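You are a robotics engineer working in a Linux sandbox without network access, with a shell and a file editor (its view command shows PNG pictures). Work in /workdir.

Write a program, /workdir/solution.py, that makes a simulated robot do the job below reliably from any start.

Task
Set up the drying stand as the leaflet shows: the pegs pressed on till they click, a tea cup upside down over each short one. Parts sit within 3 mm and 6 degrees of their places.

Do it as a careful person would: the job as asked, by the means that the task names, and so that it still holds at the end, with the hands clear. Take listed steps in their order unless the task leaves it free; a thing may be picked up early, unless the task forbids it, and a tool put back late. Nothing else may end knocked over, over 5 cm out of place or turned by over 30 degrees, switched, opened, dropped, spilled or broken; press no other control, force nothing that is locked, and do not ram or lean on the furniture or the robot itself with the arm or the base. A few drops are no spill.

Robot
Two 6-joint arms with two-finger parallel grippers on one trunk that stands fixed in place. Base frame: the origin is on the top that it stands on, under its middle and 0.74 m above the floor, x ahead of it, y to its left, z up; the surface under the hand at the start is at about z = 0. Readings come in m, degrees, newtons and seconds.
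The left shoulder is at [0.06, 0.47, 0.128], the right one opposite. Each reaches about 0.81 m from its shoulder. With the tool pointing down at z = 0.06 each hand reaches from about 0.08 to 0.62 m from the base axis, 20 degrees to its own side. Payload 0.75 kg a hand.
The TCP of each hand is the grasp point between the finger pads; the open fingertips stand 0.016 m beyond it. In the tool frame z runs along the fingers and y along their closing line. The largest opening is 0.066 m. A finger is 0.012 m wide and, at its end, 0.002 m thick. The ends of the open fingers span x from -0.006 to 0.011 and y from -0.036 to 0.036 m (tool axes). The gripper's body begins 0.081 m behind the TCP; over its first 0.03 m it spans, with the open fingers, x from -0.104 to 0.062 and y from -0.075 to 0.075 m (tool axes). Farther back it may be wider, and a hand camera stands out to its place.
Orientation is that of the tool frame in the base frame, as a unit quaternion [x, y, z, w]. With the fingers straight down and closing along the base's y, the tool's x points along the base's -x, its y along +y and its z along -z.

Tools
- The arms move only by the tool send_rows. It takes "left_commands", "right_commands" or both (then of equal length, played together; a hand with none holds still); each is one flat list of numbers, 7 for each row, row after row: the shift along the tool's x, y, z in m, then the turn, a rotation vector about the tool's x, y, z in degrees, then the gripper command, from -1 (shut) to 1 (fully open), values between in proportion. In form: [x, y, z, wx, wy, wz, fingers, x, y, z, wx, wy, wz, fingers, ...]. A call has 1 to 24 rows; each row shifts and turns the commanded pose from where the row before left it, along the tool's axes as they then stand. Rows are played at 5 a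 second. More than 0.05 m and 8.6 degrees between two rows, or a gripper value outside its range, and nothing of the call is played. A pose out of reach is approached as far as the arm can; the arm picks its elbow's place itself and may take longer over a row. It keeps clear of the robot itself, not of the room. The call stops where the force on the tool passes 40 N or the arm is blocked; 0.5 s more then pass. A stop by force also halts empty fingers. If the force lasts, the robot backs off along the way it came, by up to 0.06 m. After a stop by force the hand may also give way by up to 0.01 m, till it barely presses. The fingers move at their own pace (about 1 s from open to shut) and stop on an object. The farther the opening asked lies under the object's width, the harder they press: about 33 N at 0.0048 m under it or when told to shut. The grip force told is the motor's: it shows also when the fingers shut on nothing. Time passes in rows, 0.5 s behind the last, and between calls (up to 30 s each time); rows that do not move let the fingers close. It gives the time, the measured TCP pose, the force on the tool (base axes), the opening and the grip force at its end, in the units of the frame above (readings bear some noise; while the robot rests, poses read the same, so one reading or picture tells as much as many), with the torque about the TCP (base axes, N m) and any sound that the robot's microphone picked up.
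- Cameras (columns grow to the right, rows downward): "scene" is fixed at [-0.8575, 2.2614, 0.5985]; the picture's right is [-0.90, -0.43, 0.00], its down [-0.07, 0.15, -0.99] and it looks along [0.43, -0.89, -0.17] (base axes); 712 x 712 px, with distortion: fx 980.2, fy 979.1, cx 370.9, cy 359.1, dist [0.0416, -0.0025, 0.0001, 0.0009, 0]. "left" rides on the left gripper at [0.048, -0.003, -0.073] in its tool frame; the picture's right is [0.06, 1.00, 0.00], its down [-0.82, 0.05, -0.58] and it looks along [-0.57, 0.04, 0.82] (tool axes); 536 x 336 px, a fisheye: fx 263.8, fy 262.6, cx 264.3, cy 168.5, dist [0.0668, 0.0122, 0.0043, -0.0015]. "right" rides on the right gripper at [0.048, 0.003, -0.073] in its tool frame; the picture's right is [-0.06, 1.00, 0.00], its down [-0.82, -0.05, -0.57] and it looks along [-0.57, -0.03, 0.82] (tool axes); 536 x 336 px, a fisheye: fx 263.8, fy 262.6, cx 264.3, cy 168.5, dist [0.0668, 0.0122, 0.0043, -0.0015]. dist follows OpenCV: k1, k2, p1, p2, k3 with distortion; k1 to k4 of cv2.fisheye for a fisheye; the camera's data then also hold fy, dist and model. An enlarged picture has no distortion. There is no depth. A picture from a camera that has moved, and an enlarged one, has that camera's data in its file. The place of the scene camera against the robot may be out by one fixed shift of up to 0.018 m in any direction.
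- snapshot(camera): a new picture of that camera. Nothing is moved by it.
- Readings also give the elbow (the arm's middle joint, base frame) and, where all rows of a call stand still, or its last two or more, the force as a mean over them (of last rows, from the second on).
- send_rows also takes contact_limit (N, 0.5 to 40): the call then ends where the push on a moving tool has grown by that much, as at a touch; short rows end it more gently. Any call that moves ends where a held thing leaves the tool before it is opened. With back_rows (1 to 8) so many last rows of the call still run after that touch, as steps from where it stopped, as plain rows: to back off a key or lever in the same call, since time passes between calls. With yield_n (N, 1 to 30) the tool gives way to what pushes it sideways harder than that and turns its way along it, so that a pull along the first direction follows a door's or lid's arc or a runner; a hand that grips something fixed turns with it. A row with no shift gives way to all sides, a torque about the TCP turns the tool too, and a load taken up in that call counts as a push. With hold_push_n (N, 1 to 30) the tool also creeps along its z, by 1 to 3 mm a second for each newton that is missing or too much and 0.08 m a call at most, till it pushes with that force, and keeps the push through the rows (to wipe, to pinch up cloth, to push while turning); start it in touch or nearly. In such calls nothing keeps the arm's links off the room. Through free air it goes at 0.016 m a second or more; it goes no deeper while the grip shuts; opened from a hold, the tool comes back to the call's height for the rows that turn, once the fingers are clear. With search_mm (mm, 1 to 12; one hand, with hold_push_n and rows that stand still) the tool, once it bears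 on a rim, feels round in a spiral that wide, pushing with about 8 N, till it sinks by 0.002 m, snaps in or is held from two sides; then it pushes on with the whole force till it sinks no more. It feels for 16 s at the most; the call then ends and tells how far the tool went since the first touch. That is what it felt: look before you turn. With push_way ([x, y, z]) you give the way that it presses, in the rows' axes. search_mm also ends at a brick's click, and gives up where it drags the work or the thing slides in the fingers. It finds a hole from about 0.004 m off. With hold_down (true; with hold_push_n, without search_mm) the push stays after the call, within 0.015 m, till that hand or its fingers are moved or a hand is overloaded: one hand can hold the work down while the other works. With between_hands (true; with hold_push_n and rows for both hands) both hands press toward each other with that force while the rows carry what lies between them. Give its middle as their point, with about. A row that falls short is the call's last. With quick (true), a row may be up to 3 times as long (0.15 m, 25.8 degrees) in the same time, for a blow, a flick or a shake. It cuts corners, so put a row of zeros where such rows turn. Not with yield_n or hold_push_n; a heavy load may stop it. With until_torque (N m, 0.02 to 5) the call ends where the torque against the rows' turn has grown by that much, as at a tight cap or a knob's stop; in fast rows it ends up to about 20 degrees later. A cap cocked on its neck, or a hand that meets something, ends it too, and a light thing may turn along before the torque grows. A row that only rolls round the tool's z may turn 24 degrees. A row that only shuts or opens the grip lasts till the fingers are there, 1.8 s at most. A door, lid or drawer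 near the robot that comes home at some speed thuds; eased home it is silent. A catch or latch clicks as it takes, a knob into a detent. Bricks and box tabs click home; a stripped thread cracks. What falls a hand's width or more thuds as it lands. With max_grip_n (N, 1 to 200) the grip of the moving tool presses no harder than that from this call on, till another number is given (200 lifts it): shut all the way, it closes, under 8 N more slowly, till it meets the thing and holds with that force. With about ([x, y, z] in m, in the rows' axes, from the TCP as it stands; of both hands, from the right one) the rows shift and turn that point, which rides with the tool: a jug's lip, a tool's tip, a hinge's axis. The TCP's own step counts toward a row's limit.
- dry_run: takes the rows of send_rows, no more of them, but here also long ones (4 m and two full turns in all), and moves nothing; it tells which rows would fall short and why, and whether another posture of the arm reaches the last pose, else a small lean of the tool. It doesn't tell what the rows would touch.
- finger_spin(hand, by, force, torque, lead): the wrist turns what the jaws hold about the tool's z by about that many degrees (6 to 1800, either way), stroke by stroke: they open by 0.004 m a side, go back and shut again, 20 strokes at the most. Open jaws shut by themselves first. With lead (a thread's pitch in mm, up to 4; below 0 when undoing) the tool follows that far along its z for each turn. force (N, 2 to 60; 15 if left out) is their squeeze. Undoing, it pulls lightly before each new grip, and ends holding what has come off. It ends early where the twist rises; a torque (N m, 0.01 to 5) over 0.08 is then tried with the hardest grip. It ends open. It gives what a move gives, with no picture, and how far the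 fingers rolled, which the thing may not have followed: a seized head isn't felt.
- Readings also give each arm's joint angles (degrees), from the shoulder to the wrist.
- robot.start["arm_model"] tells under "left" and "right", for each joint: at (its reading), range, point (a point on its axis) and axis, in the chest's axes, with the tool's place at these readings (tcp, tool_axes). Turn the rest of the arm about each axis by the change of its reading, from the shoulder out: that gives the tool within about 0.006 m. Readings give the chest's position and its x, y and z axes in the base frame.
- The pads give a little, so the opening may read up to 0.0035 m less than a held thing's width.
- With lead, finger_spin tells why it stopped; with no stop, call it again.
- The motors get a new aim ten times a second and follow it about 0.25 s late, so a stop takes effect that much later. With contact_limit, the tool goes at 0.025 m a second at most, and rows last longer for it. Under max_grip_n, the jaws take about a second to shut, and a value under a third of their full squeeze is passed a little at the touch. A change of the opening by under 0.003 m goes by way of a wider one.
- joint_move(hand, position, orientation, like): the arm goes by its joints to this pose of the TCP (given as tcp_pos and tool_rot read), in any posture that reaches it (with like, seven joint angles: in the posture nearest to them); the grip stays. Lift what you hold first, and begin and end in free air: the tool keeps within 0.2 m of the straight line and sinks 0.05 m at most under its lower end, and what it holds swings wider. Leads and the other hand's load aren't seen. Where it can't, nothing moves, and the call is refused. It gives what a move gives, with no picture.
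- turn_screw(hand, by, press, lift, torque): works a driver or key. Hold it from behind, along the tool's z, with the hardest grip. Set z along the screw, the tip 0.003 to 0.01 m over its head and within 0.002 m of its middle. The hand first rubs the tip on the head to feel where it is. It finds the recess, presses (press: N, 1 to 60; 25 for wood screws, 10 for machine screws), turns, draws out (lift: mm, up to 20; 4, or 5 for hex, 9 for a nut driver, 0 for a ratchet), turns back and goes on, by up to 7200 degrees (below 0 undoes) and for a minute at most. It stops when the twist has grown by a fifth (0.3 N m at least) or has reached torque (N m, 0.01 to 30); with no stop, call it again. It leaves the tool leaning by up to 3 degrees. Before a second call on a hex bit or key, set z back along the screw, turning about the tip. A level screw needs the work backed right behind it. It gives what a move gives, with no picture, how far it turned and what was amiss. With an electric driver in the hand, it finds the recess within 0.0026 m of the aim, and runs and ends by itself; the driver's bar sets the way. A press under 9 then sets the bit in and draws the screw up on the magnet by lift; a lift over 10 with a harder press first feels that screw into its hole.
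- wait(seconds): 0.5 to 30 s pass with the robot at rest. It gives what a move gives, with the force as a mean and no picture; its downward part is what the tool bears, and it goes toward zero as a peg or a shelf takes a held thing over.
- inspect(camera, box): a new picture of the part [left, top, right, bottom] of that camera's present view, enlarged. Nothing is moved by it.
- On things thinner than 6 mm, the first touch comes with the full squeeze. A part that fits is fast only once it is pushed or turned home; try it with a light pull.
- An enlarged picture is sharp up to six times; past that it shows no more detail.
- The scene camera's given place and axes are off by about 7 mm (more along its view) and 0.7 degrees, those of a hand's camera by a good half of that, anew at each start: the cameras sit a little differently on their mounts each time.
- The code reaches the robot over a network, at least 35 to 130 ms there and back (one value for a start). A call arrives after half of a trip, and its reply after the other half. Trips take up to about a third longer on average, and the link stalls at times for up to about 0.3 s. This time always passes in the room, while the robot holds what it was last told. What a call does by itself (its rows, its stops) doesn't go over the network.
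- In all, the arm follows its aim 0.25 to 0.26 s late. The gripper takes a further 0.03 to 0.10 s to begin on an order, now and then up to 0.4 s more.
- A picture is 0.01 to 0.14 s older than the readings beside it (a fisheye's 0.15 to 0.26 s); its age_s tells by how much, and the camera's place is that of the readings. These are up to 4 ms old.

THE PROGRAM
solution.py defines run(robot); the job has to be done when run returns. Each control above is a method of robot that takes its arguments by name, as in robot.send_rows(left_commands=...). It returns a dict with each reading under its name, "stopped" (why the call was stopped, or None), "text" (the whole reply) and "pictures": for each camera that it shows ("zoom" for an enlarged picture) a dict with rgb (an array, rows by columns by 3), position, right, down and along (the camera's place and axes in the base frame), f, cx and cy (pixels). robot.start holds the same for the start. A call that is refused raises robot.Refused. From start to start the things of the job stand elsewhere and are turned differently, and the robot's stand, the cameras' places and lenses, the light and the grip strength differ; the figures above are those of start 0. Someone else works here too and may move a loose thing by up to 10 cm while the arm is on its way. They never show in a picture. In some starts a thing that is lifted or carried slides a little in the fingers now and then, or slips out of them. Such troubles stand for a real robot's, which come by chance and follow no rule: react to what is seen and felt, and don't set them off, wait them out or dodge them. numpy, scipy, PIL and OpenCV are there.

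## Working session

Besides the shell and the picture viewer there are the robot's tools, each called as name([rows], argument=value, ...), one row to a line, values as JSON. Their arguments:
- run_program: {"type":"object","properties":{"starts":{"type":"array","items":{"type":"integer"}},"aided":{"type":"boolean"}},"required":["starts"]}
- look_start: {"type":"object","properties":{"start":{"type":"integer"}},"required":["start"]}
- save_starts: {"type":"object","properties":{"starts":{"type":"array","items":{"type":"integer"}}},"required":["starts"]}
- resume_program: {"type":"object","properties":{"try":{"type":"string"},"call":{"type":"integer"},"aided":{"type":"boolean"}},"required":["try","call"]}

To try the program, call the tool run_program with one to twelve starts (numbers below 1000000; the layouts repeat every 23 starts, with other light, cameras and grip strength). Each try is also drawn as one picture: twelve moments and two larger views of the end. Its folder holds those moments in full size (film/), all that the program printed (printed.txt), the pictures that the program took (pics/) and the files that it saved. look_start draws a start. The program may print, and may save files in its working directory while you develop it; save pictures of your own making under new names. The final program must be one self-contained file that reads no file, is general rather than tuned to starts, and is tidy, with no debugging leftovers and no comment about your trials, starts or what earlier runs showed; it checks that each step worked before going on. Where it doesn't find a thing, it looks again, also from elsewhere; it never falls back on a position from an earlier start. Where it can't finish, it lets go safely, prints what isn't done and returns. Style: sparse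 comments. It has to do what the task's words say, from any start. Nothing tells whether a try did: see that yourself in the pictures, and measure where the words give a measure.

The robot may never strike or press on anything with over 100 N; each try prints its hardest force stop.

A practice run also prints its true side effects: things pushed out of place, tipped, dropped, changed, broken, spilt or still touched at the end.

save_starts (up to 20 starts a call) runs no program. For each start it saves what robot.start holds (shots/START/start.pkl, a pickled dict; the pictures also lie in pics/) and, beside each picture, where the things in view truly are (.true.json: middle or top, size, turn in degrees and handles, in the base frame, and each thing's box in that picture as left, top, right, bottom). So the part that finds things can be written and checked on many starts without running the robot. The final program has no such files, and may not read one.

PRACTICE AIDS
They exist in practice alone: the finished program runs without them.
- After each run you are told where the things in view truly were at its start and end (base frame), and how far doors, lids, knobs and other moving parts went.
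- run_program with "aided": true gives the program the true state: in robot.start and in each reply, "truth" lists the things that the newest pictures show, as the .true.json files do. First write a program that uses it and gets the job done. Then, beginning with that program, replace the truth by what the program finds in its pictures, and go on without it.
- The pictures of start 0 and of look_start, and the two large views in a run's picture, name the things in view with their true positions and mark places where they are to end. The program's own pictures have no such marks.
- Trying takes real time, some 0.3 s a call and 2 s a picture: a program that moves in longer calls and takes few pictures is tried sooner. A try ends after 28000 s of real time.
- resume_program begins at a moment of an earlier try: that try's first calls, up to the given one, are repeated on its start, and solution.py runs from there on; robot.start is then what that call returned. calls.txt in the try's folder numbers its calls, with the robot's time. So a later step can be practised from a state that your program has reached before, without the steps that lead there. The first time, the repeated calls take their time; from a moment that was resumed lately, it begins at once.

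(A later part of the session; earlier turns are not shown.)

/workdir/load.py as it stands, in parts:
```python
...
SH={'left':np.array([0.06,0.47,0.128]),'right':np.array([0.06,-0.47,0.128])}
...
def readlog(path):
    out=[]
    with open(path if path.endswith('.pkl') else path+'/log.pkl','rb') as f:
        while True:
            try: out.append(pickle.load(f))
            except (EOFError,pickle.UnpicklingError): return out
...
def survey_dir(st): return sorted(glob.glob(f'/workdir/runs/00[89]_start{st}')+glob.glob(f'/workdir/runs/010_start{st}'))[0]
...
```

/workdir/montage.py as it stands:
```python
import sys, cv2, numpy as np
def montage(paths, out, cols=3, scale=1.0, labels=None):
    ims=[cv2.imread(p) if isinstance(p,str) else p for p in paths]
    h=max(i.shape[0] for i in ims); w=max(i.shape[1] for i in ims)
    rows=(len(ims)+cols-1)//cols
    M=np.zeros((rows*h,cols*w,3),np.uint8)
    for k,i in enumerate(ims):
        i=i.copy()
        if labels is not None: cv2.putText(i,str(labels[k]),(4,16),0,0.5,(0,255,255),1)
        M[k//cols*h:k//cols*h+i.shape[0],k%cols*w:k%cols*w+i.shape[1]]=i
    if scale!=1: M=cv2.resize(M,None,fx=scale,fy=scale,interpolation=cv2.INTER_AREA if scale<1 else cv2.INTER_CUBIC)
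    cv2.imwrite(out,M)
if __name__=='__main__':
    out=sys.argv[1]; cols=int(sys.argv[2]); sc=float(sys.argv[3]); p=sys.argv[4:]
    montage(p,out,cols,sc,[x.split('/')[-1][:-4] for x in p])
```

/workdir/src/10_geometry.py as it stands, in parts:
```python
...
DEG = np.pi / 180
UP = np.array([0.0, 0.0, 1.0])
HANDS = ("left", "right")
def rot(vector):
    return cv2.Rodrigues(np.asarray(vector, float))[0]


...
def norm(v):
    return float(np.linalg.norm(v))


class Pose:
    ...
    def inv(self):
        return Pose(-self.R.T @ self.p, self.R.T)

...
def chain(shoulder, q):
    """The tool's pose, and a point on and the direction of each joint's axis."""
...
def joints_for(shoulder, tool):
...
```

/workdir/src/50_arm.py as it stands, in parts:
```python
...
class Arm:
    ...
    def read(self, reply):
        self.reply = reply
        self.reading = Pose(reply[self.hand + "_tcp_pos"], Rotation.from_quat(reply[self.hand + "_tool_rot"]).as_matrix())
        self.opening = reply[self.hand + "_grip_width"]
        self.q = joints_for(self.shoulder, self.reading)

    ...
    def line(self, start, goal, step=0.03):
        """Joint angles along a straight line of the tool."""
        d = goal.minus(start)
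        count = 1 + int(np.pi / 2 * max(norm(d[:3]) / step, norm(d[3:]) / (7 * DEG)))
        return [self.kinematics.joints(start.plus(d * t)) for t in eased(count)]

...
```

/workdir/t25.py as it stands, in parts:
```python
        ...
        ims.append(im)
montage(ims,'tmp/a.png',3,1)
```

```bash
cd /workdir; cut -c1-190 runs/011_start9/trace.txt | sed 's/  */ /g' | awk '/^[a-z]/{n++} n==1||n==2||n==5||n==9||n==10||n>=13'
```

```text
short peg left cost 0.3 lean -15 turn 0 [0.43 0.145 0.002]
 travel right z 0.26 score 0.081 None [-0.8 0.5 -4.3 -0.2 0.9 0. ] 6.6
 travel left z 0.21 score 0.078 None [-0.9 1.8 -6.3 0.5 0.7 0.1] 13.2
 refit [-0.1 -0.8 -0.2 0. 0. 0.1] [[140 140]]
 down None [-1. 2.1 -4. 0.3 0.4 0.1]
 grip 0.0185 24.4 [-0.8 2.7 -4.5 0.4 0.2 -0. ]
 travel left z 0.09 score -0.022 None [-0.6 0.1 -0.7 0.1 0.1 -0.1] 26.1
 inhand [ 1. 0. 0.8 -0.3 -0.4 -1.1] foot [-0. -1.1 -0.4] [[81 88]] 0.0183
 slab 98 [ 0.9 -0.3 0.3 0.1 -0. -0.1] at foot [ 1. -0.2 0.3]
 near None [-0.6 0.3 24.1 0.2 0.3 0.1] [-0.16 -2.57 0.19 -0.01 -0.47 0.29] [11.9, -16.3, 0.8] []
 entry None [-1.3 0.8 14. 0.3 0.3 -0.1] [-0.14 -0.24 0.18 0.02 -0.8 0.23] [2.0, -1.7, 5.5] []
 seat None [ 0. -1.8 6. -0.8 -0.4 -0.3] [-0.14 0.46 -0.09 0.35 -0.32 -0.2 ] [1.8, -0.9, 11.8] []
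 push 4 None [-0.6 -0.1 2.5 -0.3 -0.4 -0.4] [ 0. 0.1 0.23 -0.13 0.92 0.09] [7.5, -9.3, 7.3] []
 push 10 None [-1. 0.4 2.2 -0.3 -0.5 -0.3] [-0.02 1.23 0.58 0.26 1.7 0.05] [7.5, -7.7, 10.0] []
 push 16 None [-1.4 0.5 1.8 -0.3 -0.4 -0.5] [-0.03 1.73 1.56 0.44 1.76 -0.13] [20.6, -26.7, 18.4] []
 push 22 stopped in row 2 (left hand): the force on the tool passed its limit at 40 N (the readings are from after the stop); the commanded pose is now the measured one [-0.9 1. 2. -0.4 
 push 28 stopped in row 3 (left hand): the force on the tool passed its limit at 40 N (the readings are from after the stop); the commanded pose is now the measured one [-1.2 3.3 0.9 0.1 
 ease None [-1.1 3.3 1. 0.1 -0.4 -0.7] [-0.05 -0.81 -0.08 0.11 0.13 0.02] [1.4, -1.3, -7.0] []
 inhand [ 2. 0.3 -0.8 0.5 2.6 0.7] foot [ 0.8 -3. 1.4] [[87 92]] 0.0183
 slab 75 [ 0.2 -0.1 0.1 0. -0.3 0. ] at foot [ 0.7 -0.1 0.1]
 open None [-1.4 2.8 1.2 0.1 -0.5 -0.7] [ 0.02 -0.74 -0.18 0.07 0.26 0.01] [3.9, -3.3, -2.6] []
 placed [-0.5 0.3 2.4 -0.1 -0.1 0.4] [[140 140]]
short peg right cost 0.2 lean 12 turn 0 [ 0.157 -0.263 0.001]
 travel left z 0.28 score 0.130 None [-1.2 1.7 -2.4 -1.2 -0. -0.1] 49.0
 travel right z 0.26 score 0.025 None [-0.6 -3.5 -1.5 -0.4 0.6 0.2] 54.2
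 refit [-0.1 0.8 -0.5 0.2 -0.1 4.6] [[136 145]]
 down None [-0.5 1.1 -2.3 -0.2 0.2 0.1]
 grip 0.0182 23.8 [-0.5 0.9 -2.5 -0.3 0.3 0.1]
 travel right z 0.09 score 0.006 None [ 0.1 -1.9 -7.6 -0.8 0.7 -0.2] 63.0
 inhand [ 1.8 -0.1 -0.7 0.1 -2.5 0.4] foot [-0.1 -0.5 0.4] [[ 92 111]] 0.0182
 slab 94 [ 0.7 0.3 -0. -0.2 0.1 -0.1] at foot [ 0.6 -0.1 -0.3]
 near None [-1.8 0.4 21.8 -0.1 0.3 -0. ] [ 0.32 -0.69 -0.84 -0.37 0.28 -0.02] [-13.8, -14.3, -2.4] []
 entry None [-0. -0.8 14.2 -0. 0.1 -0. ] [ 0.06 -0.69 -0.1 -0.47 -0.21 0.29] [-0.2, -0.2, 4.7] []
 seat None [ 0.8 1. 5.6 0.5 -0.4 -0. ] [ 0.31 -0.14 -0.02 -0.5 -0.24 0.32] [4.2, 3.5, 12.7] []
 push 4 None [ 0.8 0.9 5.5 0.3 -0.5 -0. ] [ 0.1 -0.25 0.27 -0.1 0.29 0.16] [4.6, 2.4, 9.9] []
 push 10 None [-0.4 -1.3 1.3 -0.3 -0.2 0.1] [ 0.17 0.22 0.39 -0.2 0.64 0.37] [6.3, 6.7, 12.8] []
 push 16 None [-0.6 -1.4 1.3 -0.5 -0.2 0.2] [ 0.15 1.1 1.32 -0.34 0.7 0.36] [3.5, 4.0, 17.7] []
 push 22 None [-0.5 -1.5 1.3 -0.5 -0.4 0.2] [ 0.14 1.93 1.52 -0.33 1.28 0.31] [8.2, 8.8, 22.9] []
 push 28 stopped in row 2 (right hand): the force on the tool passed its limit at 40 N (the readings are from after the stop); the commanded pose is now the measured one [-0.7 -2.5 0.4 -0.7
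 ease None [-0.7 -2.5 0.5 -0.9 -0.6 0.2] [ 0.04 -1.17 -0.3 0.1 0.13 -0.01] [3.8, 3.1, -8.7] []
 inhand [-1.7 -0.9 -0.8 -1.4 -2.4 1.3] foot [1.3 2.5 1. ] [[ 87 105]] 0.0184
 slab 86 [ 0.2 0.5 -0.2 -0.2 -0. -0.1] at foot [ 0.4 0.1 -0.3]
 open None [-0.7 -2.4 0.8 -0.9 -0.6 0.2] [ 0.03 -1.16 -0.25 0.1 0.07 -0.02] [8.2, 8.4, -3.1] []
 placed [ 0.1 -0.2 1.6 0.5 -0.9 -0.2] [[143 143]]
cup right cost 0.8 lean -15 turn 0 [ 0.464 -0.349 -0.001]
 travel right z 0.12 score 0.007 None [-0.7 -1.9 -0.3 -0.2 0.4 -0.1] 143.8
 refit [ 0.2 -0.1 0.8 0. 0. 3.1] [[140 140]]
 down None [-0.4 -0.9 -1.6 -0. 0.4 -0.3]
 grip 0.046 24.3 [-0.6 -0.8 -1.8 0. 0.5 0.1]
 travel right z 0.18 score 0.007 None [ 0.1 -0.4 -2.5 -0.9 -0.2 0.2] 157.7
 inhand [ 0.3 -0.2 -0.2 -0.1 -0.9 1.4] foot [-0.5 0.1 0.3] [[86 98]] 0.0465
 slab 117 [ 0.7 -0. -0.2 0.1 0.1 -0. ] at foot [ 0.5 0.1 -0.2]
 near None [-0.9 -1.4 53.9 -0.8 0.3 0.1] [-0.11 -2.46 0.69 0.44 -0.8 -0.22] [17.0, 25.6, 3.2] []
 entry None [-0.4 0.3 52.6 -0.2 -0. -0.1] [-0.21 -2.67 1.4 0.58 -1.36 0.27] [17.7, 24.9, 2.9] []
 seat None [ 0.1 -2.6 0.8 -0.5 -0.2 -0.1] [-0.24 0.58 0.9 0.37 -1.03 0.06] [3.5, 6.6, 10.0] []
 push 3 None [-0.3 -3. 0.4 -0.5 -0.1 -0.5] [-0.07 0.75 1.23 0.28 0.26 -0.45] [9.6, 13.7, 9.8] []
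 ease None [-1.8 -4.4 0.4 -0.9 0.1 -0.7] [-0.16 -0.36 0.73 0.29 -0.66 -0.19] [-5.9, -8.4, -2.5] []
 inhand [-0.7 -0.5 1. 0.8 1.2 0.1] foot [-0.2 1. -1.2] [[84 99]] 0.0467
 slab 117 [ 0.1 -0.5 0.3 0.4 -0.2 0.1] at foot [0.5 0.4 0.2]
 open None [-1.8 -4.3 0.5 -0.9 0.1 -0.7] [-0.16 -0.38 0.78 0.29 -0.7 -0.19] [-1.6, -2.4, -1.0] []
 placed [-1.4 -4.3 1.6 -0.1 0.3 0.4] [[140 140]]
hoop left cost 1.5 lean 24 turn 90 [ 0.261 0.182 -0. ]
 travel right z 0.26 score 0.081 None [ 1.6 -0.6 1.8 0.4 -0.4 0. ] 271.0
 travel left z 0.28 score 0.036 None [ 1.8 -4.1 8.3 -1.9 -1.4 -0. ] 276.2
 refit [ 0.3 -0.2 -0.2 -0. -0. -0. ] [[134 140]]
 down None [ 0.9 -5.7 4.5 -1.4 -0.5 -0.2]
 grip 0.0493 23.6 [ 0.8 -5.5 4.2 -1.2 -0.3 -0.3]
 travel left z 0.13 score 0.002 None [ 2.8 -0.6 3.1 0. 0. 0.8] 285.9
 inhand [-1.1 -0.2 -0.2 0.1 3.5 -0.2] foot [-0.3 1.7 0.7] [[131 140]] 0.0493
 slab 50 [ 0.3 -1.9 0.9 0.3 0. -0. ] at foot [ 0.3 -1.2 0.4]
 near None [-1.2 0.1 18. 0.4 0.1 -0.2] [-0. -2.49 0.91 -0.06 -0.6 0.34] [13.0, -25.4, -0.8] []
 entry None [-0.3 0.3 11.6 -0.1 0.1 -0.3] [-0.08 -2.37 0.79 0.25 -0.65 -0.09] [12.5, -23.9, -0.8] []
 seat None [ 0.4 -1.1 5.2 -0.5 -0.1 -0. ] [-0.12 0.62 0.88 0.47 -0.69 -0.21] [0.5, -2.1, 9.0] []
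 push 3 None [-1.1 2.6 0.6 0.4 0.3 0. ] [-0.09 0.43 0.77 0.2 0.5 0.28] [-0.1, 0.5, 3.1] []
 push 8 None [-1.5 5.2 -0.3 0.8 0.7 -0.2] [-0.29 1.31 1.41 0.91 1.04 -0.42] [7.9, -13.1, 13.5] []
 ease None [-1.2 7. -0.4 1.1 0.8 -0.3] [-0.2 -0.45 0.56 0.3 -0.14 -0.03] [-3.7, 7.4, -3.1] []
 inhand [-3.5 0.3 0.1 -0.9 -3.2 0.1] foot [ 1.1 -5.7 1.5] [[ 71 140]] 0.0493
 slab 49 [ 0.2 -0.9 0.5 0.3 -0. -0. ] at foot [ 0.3 -0.4 0.2]
 open None [-2. 6.6 -0.1 1. 1. -0.1] [-0.19 -0.35 0.39 0.53 0.02 0.1 ] [3.8, -6.8, 1.9] []
 placed [-0.5 -3.5 -3.6 0.6 -0.7 -2.7] [[ 76 140]]
hoop left cost 0.4 lean -15 turn 90 [ 0.329 0.083 -0.001]
 travel left z 0.13 score 0.013 None [-0.3 -1. 3.9 -1. -0.6 0.4] 304.9
 refit [-0.7 1.2 0. 0. 0. -0.1] [[ 68 140]]
 down None [ 0.6 0.2 -0.5 -0.4 0.1 0.1]
 grip 0.0491 24.0 [ 0.5 -0. -1.5 -0.3 0.2 0.3]
 travel left z 0.12 score 0.002 None [ 0.6 -1. 2.9 -0.3 0. 0.2] 313.6
 inhand [ 1.7 0.2 -0.1 -0.8 0. -0.1] foot [-0.8 -1.7 0.5] [[112 119]] 0.0491
 slab 114 [-0.4 -0.5 -0.1 -0. -0.3 -0.1] at foot [ 0.5 -0.5 -0.1]
 near None [ 1.1 -1.7 21.8 -0.2 0. 0.2] [-0.26 -2.28 1.08 0.58 -0.41 0.07] [12.4, -22.3, 1.2] []
 entry None [-1.1 0.6 3.5 0.6 -0.1 -0.2] [-0.03 0.04 0.81 0.21 -0.07 0.17] [-7.7, 15.6, -1.4] []
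 seat None [-0.7 -0.2 1.4 0.3 -0. 0. ] [ 0.06 -2.44 1.42 -0.02 -0.74 0.52] [8.9, -18.9, -0.8] []
 push 3 None [-1.5 1.2 1.6 0.7 0.2 -0.1] [-0.08 0.34 1.24 0.49 0.17 -0.05] [-3.6, 5.3, 1.9] []
 push 8 None [-1.4 5.6 -0.6 1.7 0.6 0.3] [-0.2 0.89 1.54 0.37 0.41 0.4 ] [-3.2, 8.4, 5.7] []
 ease None [-1.2 6.1 1.7 1.8 0.8 0.2] [-0.15 -0.57 0.92 0.5 -0.28 -0.05] [0.2, 0.2, 0.8] []
 inhand [ 5. -0.1 -1.2 0.7 1. 0.1] foot [ 0.8 -5.4 2.3] [[115 125]] 0.0491
 slab 73 [ 0.3 -0.7 -0.3 0.1 -0.2 -0.1] at foot [ 0.8 -0.4 -0.2]
 open None [-1.3 6.1 1.6 1.8 0.7 0.1] [-0.15 -0.57 0.91 0.5 -0.27 -0.12] [1.6, -1.4, 2.5] []
 placed [-0.4 -1.2 5.8 0.3 -0.3 0.4] [[ 78 140]]
spoon holder right cost 0.4 lean 0 turn 0 [ 0.528 -0.515 0. ]
 travel left z 0.28 score 0.141 None [-2.3 2.2 -6.4 -0.8 0.8 0.2] 382.7
 travel right z 0.26 score 0.010 None [-0.4 -0.9 -1.3 0.6 0.5 -0.3] 387.5
 refit [-0.8 -0. -0.5 -0. -0.1 0.2] [[140 140]]
 down None [-0.9 -0.6 -2.5 0.5 -0.1 -0.7]
 grip 0.0551 23.7 [-1.1 -0.7 -2.8 0.2 -0. -0.7]
 travel right z 0.17 score 0.008 None [-1.9 1.4 3.3 -0.1 -0. -0.2] 399.5
 inhand [-0.2 -0. 0.3 0.8 1.4 -0.1] foot [-1.1 -0.8 -0.2] [[ 77 109]] 0.0551
 slab 51 [ 0.4 -0.7 -0.1 0.1 0.1 -0.1] at foot [ 0.3 -0.5 -0.2]
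 near None [ 0.4 -0.7 18.3 -0.5 -0.5 0.6] [-0.03 0.76 0.25 0.19 -0.44 -0.45] [1.8, 1.7, 7.2] []
 entry None [-0.8 0.2 10.7 -0.2 0. -0.5] [-0.22 0.65 0.34 0.51 -0.62 -0.3 ] [2.5, 2.5, 4.5] []
 seat None [ 1.5 1.6 7.8 0.6 -0.4 -0.5] [-0.17 1.38 0.83 0.45 -1.13 -0.85] [2.1, 1.7, 19.4] []
 push 3 None [ 1.5 1.9 7.8 0.7 -0.4 -0.6] [-0.05 0.85 0.37 0.26 -0.1 -0.4 ] [2.4, 2.9, 10.2] []
 push 8 None [ 1.4 1.7 7.8 0.6 -0.4 -0.6] [-0.13 1.33 0.97 0.41 -0.18 -0.44] [6.4, 6.2, 15.4] []
 ease None [ 1.4 1.9 7.9 0.7 -0.4 -0.6] [-0.04 0.03 0.02 0.26 -0.16 -0.28] [-5.4, -6.3, -2.5] []
 inhand [-0.1 0. -0.5 -0.8 0.5 0.4] foot [-0.4 0.8 0.5] [[ 93 110]] 0.0551
 slab 37 [ 0.3 0.5 -0.6 -0.1 0. -0.2] at foot [ 0.3 -0. -0.6]
 open None [ 1.5 2. 8. 0.7 -0.4 -0.6] [-0.04 0.01 0.07 0.26 -0.19 -0.28] [-5.3, -4.8, -1.1] []
 placed [-5.4 2.9 9.2 4.5 2.9 -1. ] [[ 49 140]]
divider right cost 1.3 lean -15 turn 0 [0.187 0.069 0.005]
 travel right z 0.15 score 0.065 None [ 0.5 1.6 0.1 0.2 -0.6 0.2] 414.1
 refit [-0. -0.3 -0.1 -0. -0. 0.4] [[142 143]]
 down None [ 1.4 -1.1 -3.9 -0.4 -0.4 0. ]
 grip 0.0022 23.8 [ 1.4 -1. -4.1 -0.3 -0.4 -0.1]
 travel right z 0.21 score 0.016 None [-1.2 -0.4 0.2 0.1 -0.1 0.1] 425.7
 inhand [ 0.6 0.3 -3.6 0.3 0.7 -0.3] foot [ 0.1 -0.6 3.7] [[52 57]] 0.0022
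 slab 18 [-0.3 0. 0.7 -0.1 0. 0. ] at foot [-0.3 -0.2 0.7]
 near None [-0.7 0.9 80.3 0.2 0. 0. ] [-0.34 0.69 0.2 0.36 -0.31 -0.27] [1.0, 2.9, 5.5] []
 entry None [ 2. -1.6 75.3 0.4 -0.3 -0.2] [-0.01 1.29 0.36 0.33 -0.54 -0.05] [6.0, 8.3, 18.7] []
 seat None [ 7.3 1.1 25.5 1.9 -2.5 -0. ] [ 0.09 4.36 0.87 1.25 -1.13 -0.1 ] [-3.7, -7.2, 35.3] []
 push 3 None [ 7.2 1.1 25.3 1.8 -2.4 0.1] [-0.03 1.35 0.5 0.4 -0.59 -0.07] [1.7, 2.9, 18.7] []
 push 8 None [ 7.2 1.3 25.2 1.9 -2.5 0.2] [-0.04 2.09 0.78 0.56 -0.77 -0.29] [5.7, 7.5, 25.7] []
 ease None [ 7.4 1.4 25.5 1.8 -2.7 0.4] [-0.15 0.48 0.01 0.58 -0.19 -0.24] [-3.9, -4.7, 4.7] []
 inhand [ 0.8 0.1 0.1 2.6 -1.9 -2.4] foot [2.4 1.8 0.3] [[26 60]] 0.0023
 slab 20 [-0.3 -0.1 0.6 -0. 0. -0. ] at foot [-0.3 -0.1 0.6]
 open None [ 6.7 1.7 25.6 1.9 -2.6 0.3] [-0.18 0.54 -0.03 0.46 -0.2 -0.25] [-0.6, -0.3, 3.5] []
 placed [0. 0. 0. 0. 0. 0.] [[ 0 142]]
tall peg right cost 0.0 lean 0 turn 0 [ 0.235 -0.509 -0.001]
 travel right z 0.18 score 0.011 None [-1.4 1.9 -1.9 1.2 -0.3 0.1] 447.9
 refit [-0.3 0.2 -0.1 -0.3 -0. -0.7] [[140 146]]
 down None [ 0.3 3. -1.1 1.3 -0.3 -0.9]
 grip 0.0164 23.9 [-0. 3.3 -1.6 1.2 -0.1 -0.9]
 travel right z 0.13 score 0.005 None [ 1.2 -0.3 -0.7 -0.3 -0.2 0.2] 457.4
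 inhand [ 0.5 -0.3 -1.4 -0.3 -0. 0.3] foot [-0.5 0. 1.4] [[101 115]] 0.0164
 slab 35 [ 0.2 0.1 -0.2 0. -0. -0.2] at foot [ 0.2 0. -0.2]
 near None [ 0.7 0.1 23.5 -0.3 -0.4 0.5] [-0.03 1.14 -0.06 0.18 -0.08 -0.39] [0.6, 1.2, 5.3] []
 entry None [-1.2 2.2 15.2 -0.2 0.1 -0.1] [-0.14 0.91 0.29 0.21 -0.37 0.04] [1.3, 1.0, 5.9] []
 seat None [ 4.1 6. 10.8 1.2 -1.4 0.1] [-0.45 2.04 1.02 0.26 -0.37 -0.66] [6.4, 7.0, 25.9] []
 push 4 None [ 4. 5.9 10.8 1.1 -1.7 0.2] [-0.25 1.35 0.39 0.19 0.2 -0.32] [9.8, 6.9, 17.6] []
 push 10 None [ 3.2 5. 10.7 0.9 -1.7 0.3] [-0.19 1.79 0.87 0.13 0.05 -0.24] [8.2, 6.9, 22.5] []
 push 16 None [ 1.8 3.9 9.6 0.7 -1.6 0.4] [-0.12 2.29 1.06 -0.04 0.29 -0.09] [8.1, 8.8, 27.2] []
 push 22 None [-1.6 2.8 7.4 0.4 -1.2 0.5] [-0.35 2.68 1.37 -0.01 0.16 -0.34] [4.9, 6.6, 26.9] []
 push 28 None [-10.4 -2.6 -3.6 -0.8 0.3 0.8] [-0.3 2.37 0.89 -0.2 0.14 -0.07] [5.8, 7.6, 22.1] []
 ease None [-10.5 -2.6 -3.7 -0.8 0.3 0.8] [-0.1 0.21 -0.08 -0.04 0. -0.18] [3.4, 3.9, -0.8] []
 inhand [ 1.8 -0.6 -4.6 -1.6 -10.7 -2.4] foot [11.2 2.2 5.8] [[78 96]] 0.017
 slab 20 [ 0.1 0.1 0.2 0.1 0. -0.2] at foot [0. 0.1 0.1]
 open None [-10.4 -3.1 -3.7 -0.9 0.3 0.8] [-0.09 0.2 -0.06 0.05 -0.07 -0.21] [2.7, 2.8, -1.1] []
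 placed [ 0.1 -0.1 5.1 -0.7 -0.9 -1.5] [[140 147]]
 travel right z 0.26 score 0.082 None [-1.5 -2.8 -1.3 0.4 0.2 0.3] 476.1
```

View /workdir/runs/011_start9/film.png

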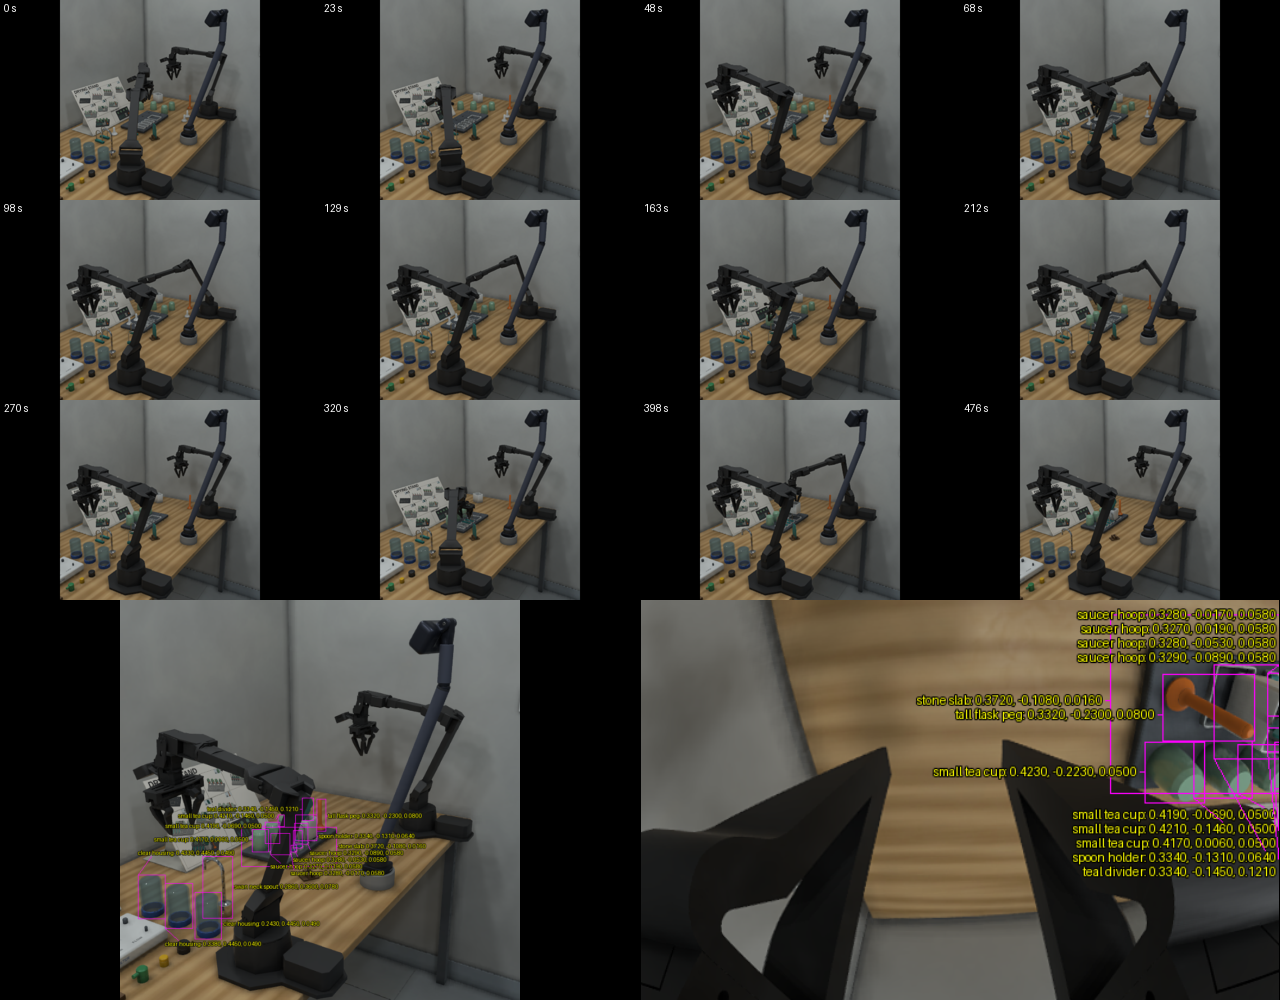

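```bash
cd /workdir; export OMP_NUM_THREADS=1 OPENBLAS_NUM_THREADS=1; cat >> load.py <<'E'
def reading(r,h): return Pose(r[h+'_tcp_pos'],Rotation.from_quat(r[h+'_tool_rot']).as_matrix())
def moves_of(L):
    cmd={}; q={h:joints_for(SH[h],reading(L[0][2],h)) for h in HANDS}; out=[]
    for i,(n,kw,r) in enumerate(L):
        if isinstance(r,str): continue
        if n=='joint_move':
            h=kw['hand']; cmd[h]=Pose(kw['position'],Rotation.from_quat(kw['orientation']).as_matrix()); q[h]=joints_for(SH[h],reading(r,h))
        if n=='send_rows':
            h='left' if 'left_commands' in kw else 'right'; A=[joints_for(SH[h],cmd[h])]
            for row in np.reshape(kw[h+'_commands'],(-1,7)):
                cmd[h]=cmd[h]*Pose(row[:3],rot(row[3:6]*DEG)); A.append(joints_for(SH[h],cmd[h]))
            q1=joints_for(SH[h],reading(r,h))
            out.append(dict(i=i,h=h,A=np.array(A),q0=q[h],q1=q1,stop=r['stopped'],r=r)); q[h]=q1
            if r['stopped']: cmd[h]=reading(r,h)
    return out
def levers(q):
    t,P,_=chain(np.zeros(3),np.r_[0,q[1:]]); return P[2][0],P[3][0]-P[2][0],t.p[0]-P[3][0]
E
cat > t27.py <<'E'
exec(open('load.py').read())
import collections
L=readlog('runs/011_start9')
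C=collections.Counter(l.split(':')[0] if not l.startswith(('sound','heard')) else l for n,k,r in L if n=='send_rows' for l in r['text'].split('\n'))
print([k for k in C if not k.startswith(('left_','right_','chest','time'))])
for n,k,r in L:
    if n=='send_rows' and ('click' in r['text'] or 'thud' in r['text']): print(r['time_s'],[l for l in r['text'].split('\n') if 'click' in l or 'thud' in l],[x for x in r if not x.startswith(('left','right','chest'))])
M=[m for m in moves_of(L) if m['h']=='right'][:26]
for m in M: print(m['r']['time_s'],len(m['A'])-1,'daim',(m['A'][-1]-m['A'][0])[:5]/DEG,'dq',(m['q1']-m['q0'])[:5]/DEG,'lag',(m['A'][-1]-m['q1'])[:5]/DEG,'S' if m['stop'] else '')
E
python t27.py | sed 's/  */ /g'
```

```text
["right joints allow a turn about the tool's z of", "left joints allow a turn about the tool's z of", 'heard: snap', 'stops so far', 'stopped in row 2 (left hand)', 'stopped in row 3 (left hand)', 'stopped in row 2 (right hand)']
6.6 9 daim [-11.4 -7.34 4.55 1.38 3.52] dq [-11.13 -6.19 4.72 1.27 3.22] lag [-0.42 -1.24 -0.08 0.32 0.17] 
54.2 23 daim [ 66.6 -7.33 36.83 1.21 -41.36] dq [ 65.27 -8.91 36.92 1.95 -40.5 ] lag [ 0.9 0.34 -0.17 -0.43 -0.69] 
56.3 7 daim [ -0.14 12.12 5.57 1.86 -18.08] dq [ 0.4 12.96 5.28 1.7 -18.68] lag [ 0.37 -0.5 0.11 -0.27 -0.09] 
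57.5 1 daim [0. 0. 0. 0. 0.] dq [-0.05 0.05 -0.01 0.09 0.06] lag [ 0.42 -0.56 0.12 -0.36 -0.15] 
58.7 3 daim [-0.75 -5.4 -3.82 -0.29 8.48] dq [-0.44 -4.28 -2.69 -0.26 7.66] lag [ 0.11 -1.67 -1.02 -0.39 0.67] 
63.0 18 daim [-16.27 55.42 -76.22 0.49 22.22] dq [-16.19 54.66 -76.51 0.22 22.7 ] lag [ 0.03 -0.91 -0.73 -0.13 0.19] 
64.4 3 daim [ 0.83 2.44 -2.58 -0.72 2.07] dq [ 0.53 2.22 -2.47 -0.48 1.98] lag [ 0.32 -0.69 -0.84 -0.37 0.28] 
65.6 3 daim [-0.47 0.27 1.77 -0.09 -2. ] dq [-0.21 0.27 1.03 0.01 -1.5 ] lag [ 0.06 -0.69 -0.1 -0.47 -0.21] 
67.1 4 daim [ 0.33 0.84 1.32 -0.04 -2.26] dq [ 0.09 0.28 1.25 -0.02 -2.23] lag [ 0.31 -0.14 -0.02 -0.5 -0.24] 
68.1 2 daim [-0.11 -0.08 0.25 0.14 0.59] dq [ 0.09 0.03 -0.05 -0.26 0.06] lag [ 0.1 -0.25 0.27 -0.1 0.29] 
69.1 2 daim [ 0.09 0.73 0.43 -0.3 0.43] dq [ 0.02 0.25 0.31 -0.2 0.08] lag [ 0.17 0.22 0.39 -0.2 0.64] 
70.1 2 daim [ 0.02 0.95 0.78 -0.24 0.27] dq [ 0.05 0.07 -0.15 -0.1 0.21] lag [ 0.15 1.1 1.32 -0.34 0.7 ] 
71.1 2 daim [ 0.05 0.77 0.33 -0.13 0.43] dq [ 0.05 -0.06 0.12 -0.15 -0.16] lag [ 0.14 1.93 1.52 -0.33 1.29] 
72.1 2 daim [ 0.05 0.64 0.6 -0.17 0.09] dq [-0.02 -0.02 0.2 -0.08 -0.04] lag [ 0.21 2.59 1.92 -0.42 1.41] S
73.1 2 daim [ 0.19 -1.19 -0.29 -0.32 0.1 ] dq [ 0.16 -0.02 0.01 -0.42 -0.02] lag [ 0.04 -1.17 -0.3 0.1 0.13] 
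74.3 1 daim [0. 0. 0. 0. 0.] dq [ 0.01 -0. -0.06 -0. 0.06] lag [ 0.03 -1.16 -0.24 0.1 0.07] 
76.5 8 daim [-0.17 -6.37 -4.59 -0.63 9.14] dq [-0.03 -6.11 -4.31 -0.54 8.96] lag [-0.11 -1.43 -0.52 0.01 0.24] 
83.5 22 daim [ 43.01 -27.62 46.87 -1.18 -8.74] dq [ 43.39 -29.62 46.1 -2.52 -8.64] lag [-0.49 0.57 0.25 1.34 0.14] 
85.6 7 daim [ -0.13 7.02 6.11 -0.01 -12. ] dq [ 0.02 6.54 6.45 -0.46 -12.09] lag [-0.64 1.05 -0.09 1.79 0.23] 
86.8 1 daim [0. 0. 0. 0. 0.] dq [-0.06 0.12 -0. 0.05 -0.01] lag [-0.58 0.93 -0.08 1.74 0.24] 
88.0 3 daim [-0. -5.47 -3.18 -1.14 5.72] dq [-0.1 -3.43 -2.74 -0.76 5.47] lag [-0.47 -1.12 -0.52 1.35 0.49] 
92.9 21 daim [-49.74 26.95 -42.26 3.73 18.6 ] dq [-50.07 24.59 -41.85 5.16 18.28] lag [-0.14 1.24 -0.94 -0.08 0.8 ] 
94.5 4 daim [ 0.43 2.16 -0.57 -0.58 0.16] dq [ 0.15 2.2 -0.64 -0.41 0.45] lag [ 0.13 1.2 -0.87 -0.26 0.5 ] 
95.7 3 daim [ 0.22 0.8 1.75 -0.53 -1.94] dq [ 0.17 1.12 0.46 -0.43 -1.46] lag [ 0.17 0.88 0.42 -0.35 0.02] 
97.2 4 daim [ 0.04 0.53 1.93 -0.06 -2.44] dq [ 0.03 0.09 1.56 -0.06 -1.98] lag [ 0.19 1.32 0.79 -0.34 -0.44] 
98.2 2 daim [-0.22 -0.02 -0.13 0.24 0.6 ] dq [-0. -0.02 0.07 0. -0.05] lag [-0.03 1.32 0.6 -0.1 0.22] 
```

```bash
cd /workdir; export OMP_NUM_THREADS=1 OPENBLAS_NUM_THREADS=1; cat > t27.py <<'E'
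exec(open('load.py').read())
D=[]
for k,d in enumerate([survey_dir(s) for s in range(23)]+['runs/011_start9','runs/011_start13']):
    for m in moves_of(readlog(d)):
        A=m['A']
        if m['stop'] or len(A)<5 or (k>22 and len(A)<8): continue
        last=A[-1]-A[max(0,len(A)-7)]; dA=np.diff(A[max(0,len(A)-7):],axis=0)
        mono=(np.abs(dA).sum(0)<np.abs(last)*1.02)&(np.abs(last)>np.array([1,3,1.6,1,1,1])*DEG)
        D.append((k,m['h']=='left',m['q1'],A[-1]-m['q1'],np.sign(last)*mono))
pickle.dump(D,open('tmp/fr.pkl','wb'))
E
python t27.py; cat > t28.py <<'E'
exec(open('load.py').read())
D=pickle.load(open('tmp/fr.pkl','rb'))
k=np.array([d[0] for d in D]); left=np.array([d[1] for d in D]); Q=np.array([d[2] for d in D]); LAG=np.array([d[3] for d in D])/DEG; S=np.array([d[4] for d in D])
def grav(q):
    t,P,A=chain(np.zeros(3),q); out=[]
    for j in range(6):
        f=lambda p: np.cross(p-P[j],-UP)@A[j]
        out.append([f(P[2])*(j<2),f(P[3])*(j<3),f(t((0,0,-0.11))),f(t((0.05,0,-0.11)))-f(t((0,0,-0.11)))])
    return out
G=np.array([grav(q) for q in Q])
im=np.full((900,1500,3),255,np.uint8)
for j in range(6):
    m=S[:,j]!=0; g=G[m,j]; s=S[m,j]; tau=g@[0.6,0.6,0.9,0]
    X=np.c_[np.ones(m.sum()),left[m],Q[m,j],tau,g[:,3],s,s*np.abs(tau)]; y=LAG[m,j]
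    c=np.linalg.lstsq(X,y,rcond=None)[0]; r=y-X@c
    ids=k[m]*2+left[m]; rr=r.copy(); fs=[]
    for i in np.unique(ids):
        e=ids==i
        if e.sum()>6: Z=np.c_[np.ones(e.sum()),s[e]]; cc=np.linalg.lstsq(Z,r[e],rcond=None)[0]; rr[e]-=Z@cc; fs.append(cc)
    print(j,m.sum(),'const,left,q,tau,side,f,f|tau|',c,'rms %.2f -> %.2f'%(r.std(),rr.std()),'per-arm sd',np.std(fs,0))
    x=tau if j in(1,2,3,4) else Q[m,j]
    x0,y0=j%3*500,j//3*450; cv2.line(im,(x0,y0+225),(x0+500,y0+225),(0,0,0)); cv2.putText(im,'j%d x %.2f..%.2f'%(j,x.min(),x.max()),(x0+5,y0+15),0,0.5,(0,0,0))
    for a,b,d,kk in zip(x,y,s,k[m]): cv2.circle(im,(int(x0+20+460*(a-x.min())/np.ptp(x)),int(y0+225-70*b)),1 if kk<23 else 3,(0,0,255) if d>0 else (255,0,0),-1)
cv2.imwrite('tmp/a.png',im)
E
python t28.py
```

```text
0 463 const,left,q,tau,side,f,f|tau| [ 0.02 -0.57 -0.97  0.    0.    0.45  0.  ] rms 4.65 -> 4.31 per-arm sd [0.96 0.77]
1 372 const,left,q,tau,side,f,f|tau| [-13.71  -0.56 -16.63  21.65  -5.36  -1.1    4.96] rms 4.35 -> 4.13 per-arm sd [0.78 0.82]
2 623 const,left,q,tau,side,f,f|tau| [  3.31  -0.48  -2.77  -8.39  -1.73  12.06 -24.46] rms 3.71 -> 3.65 per-arm sd [0.29 0.23]
3 414 const,left,q,tau,side,f,f|tau| [  0.15  -0.03  -0.69 -11.97  -0.54   0.46  -5.86] rms 1.23 -> 1.06 per-arm sd [0.55 0.5 ]
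4 537 const,left,q,tau,side,f,f|tau| [ 2.01 -0.07 -1.51 22.31 -9.49 -0.24 60.03] rms 1.97 -> 1.82 per-arm sd [0.61 0.55]
5 500 const,left,q,tau,side,f,f|tau| [ -1.67   1.43  -1.36  -0.   -90.49   1.61   0.  ] rms 9.35 -> 8.83 per-arm sd [1.22 1.21]
```

View /workdir/tmp/a.png

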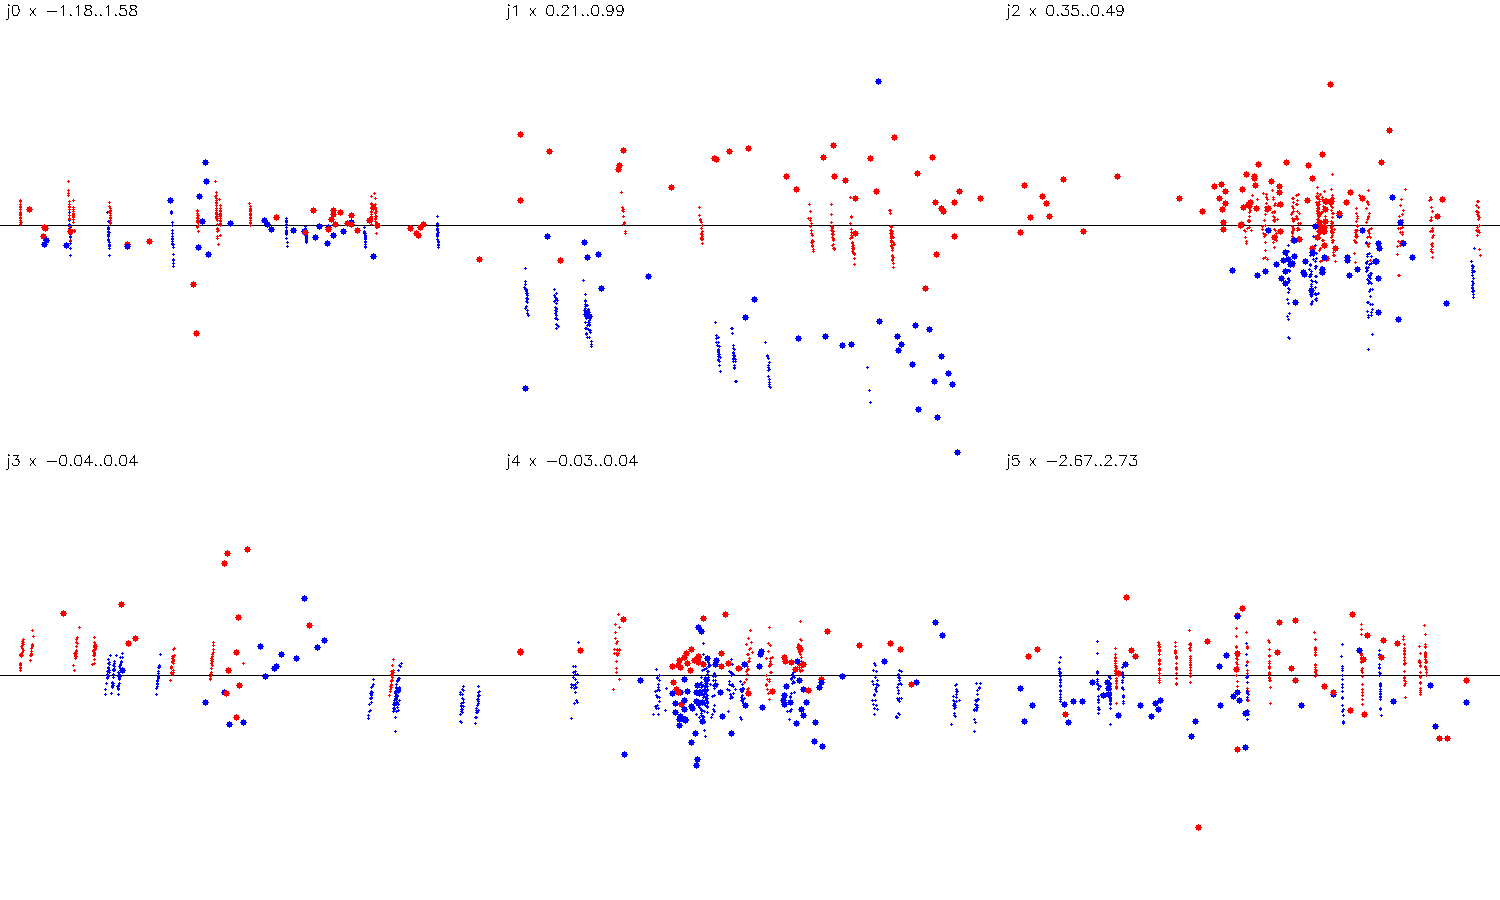

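```bash
cd /workdir; export OMP_NUM_THREADS=1 OPENBLAS_NUM_THREADS=1; cat > t28.py <<'E'
exec(open('load.py').read())
L=readlog(survey_dir(9))
for n,k,r in L[:4]:
    if n=='joint_move': print(k,[l for l in r['text'].split('\n') if not l.startswith(('left_','right_','chest'))])
L2=readlog('runs/011_start9')
print([[l for l in r['text'].split('\n') if l.startswith('stop')] for n,k,r in L2 if n=='send_rows' and r['stopped']][0])
def grav(q):
    t,P,A=chain(np.zeros(3),q)
    return np.array([sum(m*np.cross(p-P[j],-UP)@A[j] for m,p in ((0.6*(j<2),P[2]),(0.6*(j<3),P[3]),(0.9,t((0,0,-0.11))))) for j in range(6)])
def jac(q):
    t,P,A=chain(np.zeros(3),q); return np.c_[np.cross(A,-P),A].T
rows=[]
for st in range(23):
    for m in moves_of(readlog(survey_dir(st))):
        A=m['A']
        if len(A)<5 or norm(A[-1]-A[-2])>1e-9: continue
        last=A[-1]-A[max(0,len(A)-7)]; dA=np.diff(A[max(0,len(A)-7):],axis=0)
        mono=(np.abs(dA).sum(0)<np.abs(last)*1.02)&(np.abs(last)>np.array([1,3,1.6,1,1,1])*DEG)
        rows.append((st*2+(m['h']=='left'),m['q1'],(A[-1]-m['q1'])/DEG,np.sign(last)*mono,grav(m['q1']),np.linalg.inv(jac(m['q1']))))
ids=np.array([r[0] for r in rows]); LAG=np.array([r[2] for r in rows]); S=np.array([r[3] for r in rows]); G=np.array([r[4] for r in rows]); JI=np.array([r[5] for r in rows])
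R=np.zeros_like(LAG)
for j in range(6):
    m=S[:,j]!=0; s=S[m,j]; tau=G[m,j]
    X=np.c_[np.ones(m.sum()),tau,s,s*np.abs(tau)]; c=np.linalg.lstsq(X,LAG[m,j],rcond=1e-6)[0]; R[m,j]=LAG[m,j]-X@c
    print(j,m.sum(),c,R[m,j].std())
R2=R.copy(); R3=R.copy(); Es=[]
for i in np.unique(ids):
    e=ids==i; m=S[e]!=0; X=JI[e][m]; c=np.linalg.lstsq(X,R[e][m]*DEG,rcond=None)[0]; t=R[e]; t[m]-=X@c/DEG; R2[e]=t; Es.append(c)
    t=R[e]; R3[e]=t-(t.sum(0)/np.maximum(m.sum(0),1))*m
print('with E',[round(R2[S[:,j]!=0,j].std(),2) for j in range(6)],np.std(Es,0)*([1e3]*3+[57.3]*3))
print('with offsets',[round(R3[S[:,j]!=0,j].std(),2) for j in range(6)])
E
python t28.py
```

```text
{'hand': 'left', 'position': [0.29, -0.0005, 0.2155], 'like': [63.9, 41.9, 0.0, 27.9, 0.2, 111.0, 63.8], 'orientation': [0.0009999790006614767, 0.9999790006614767, 0.004999895003307384, -0.003999916002645907]} ['time_s: 0.8']
{'hand': 'right', 'position': [0.3319, -0.4311, 0.2538], 'like': [8.2, -15.6, 0.0, 101.6, -0.1, 94.4, 7.9], 'orientation': [-0.0019999860001469983, 0.9999930000734992, -0.0009999930000734992, -0.0029999790002204975]} ['time_s: 1.7']
['stops so far: 1, the hardest at 40 N', 'stopped in row 2 (left hand): the force on the tool passed its limit at 40 N (the readings are from after the stop); the commanded pose is now the measured one']
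0 403 [-0.    0.    0.14  0.  ] 0.13591419331625662
1 306 [-0.11 -1.48  0.44  0.83] 0.17608110118310058
2 499 [-0.32 -0.17  1.02 -1.34] 0.26281910285459714
3 383 [-0.01 -6.59  0.12  0.04] 0.1445532844968891
4 415 [ 0.01 -3.47  0.22 -0.38] 0.21489743310284637
5 419 [-0.    0.    0.17  0.  ] 0.22461992744704742
with E [np.float64(0.12), np.float64(0.16), np.float64(0.22), np.float64(0.13), np.float64(0.19), np.float64(0.2)] [0.46 0.56 0.55 0.08 0.09 0.05]
with offsets [np.float64(0.13), np.float64(0.16), np.float64(0.24), np.float64(0.13), np.float64(0.2), np.float64(0.21)]
```

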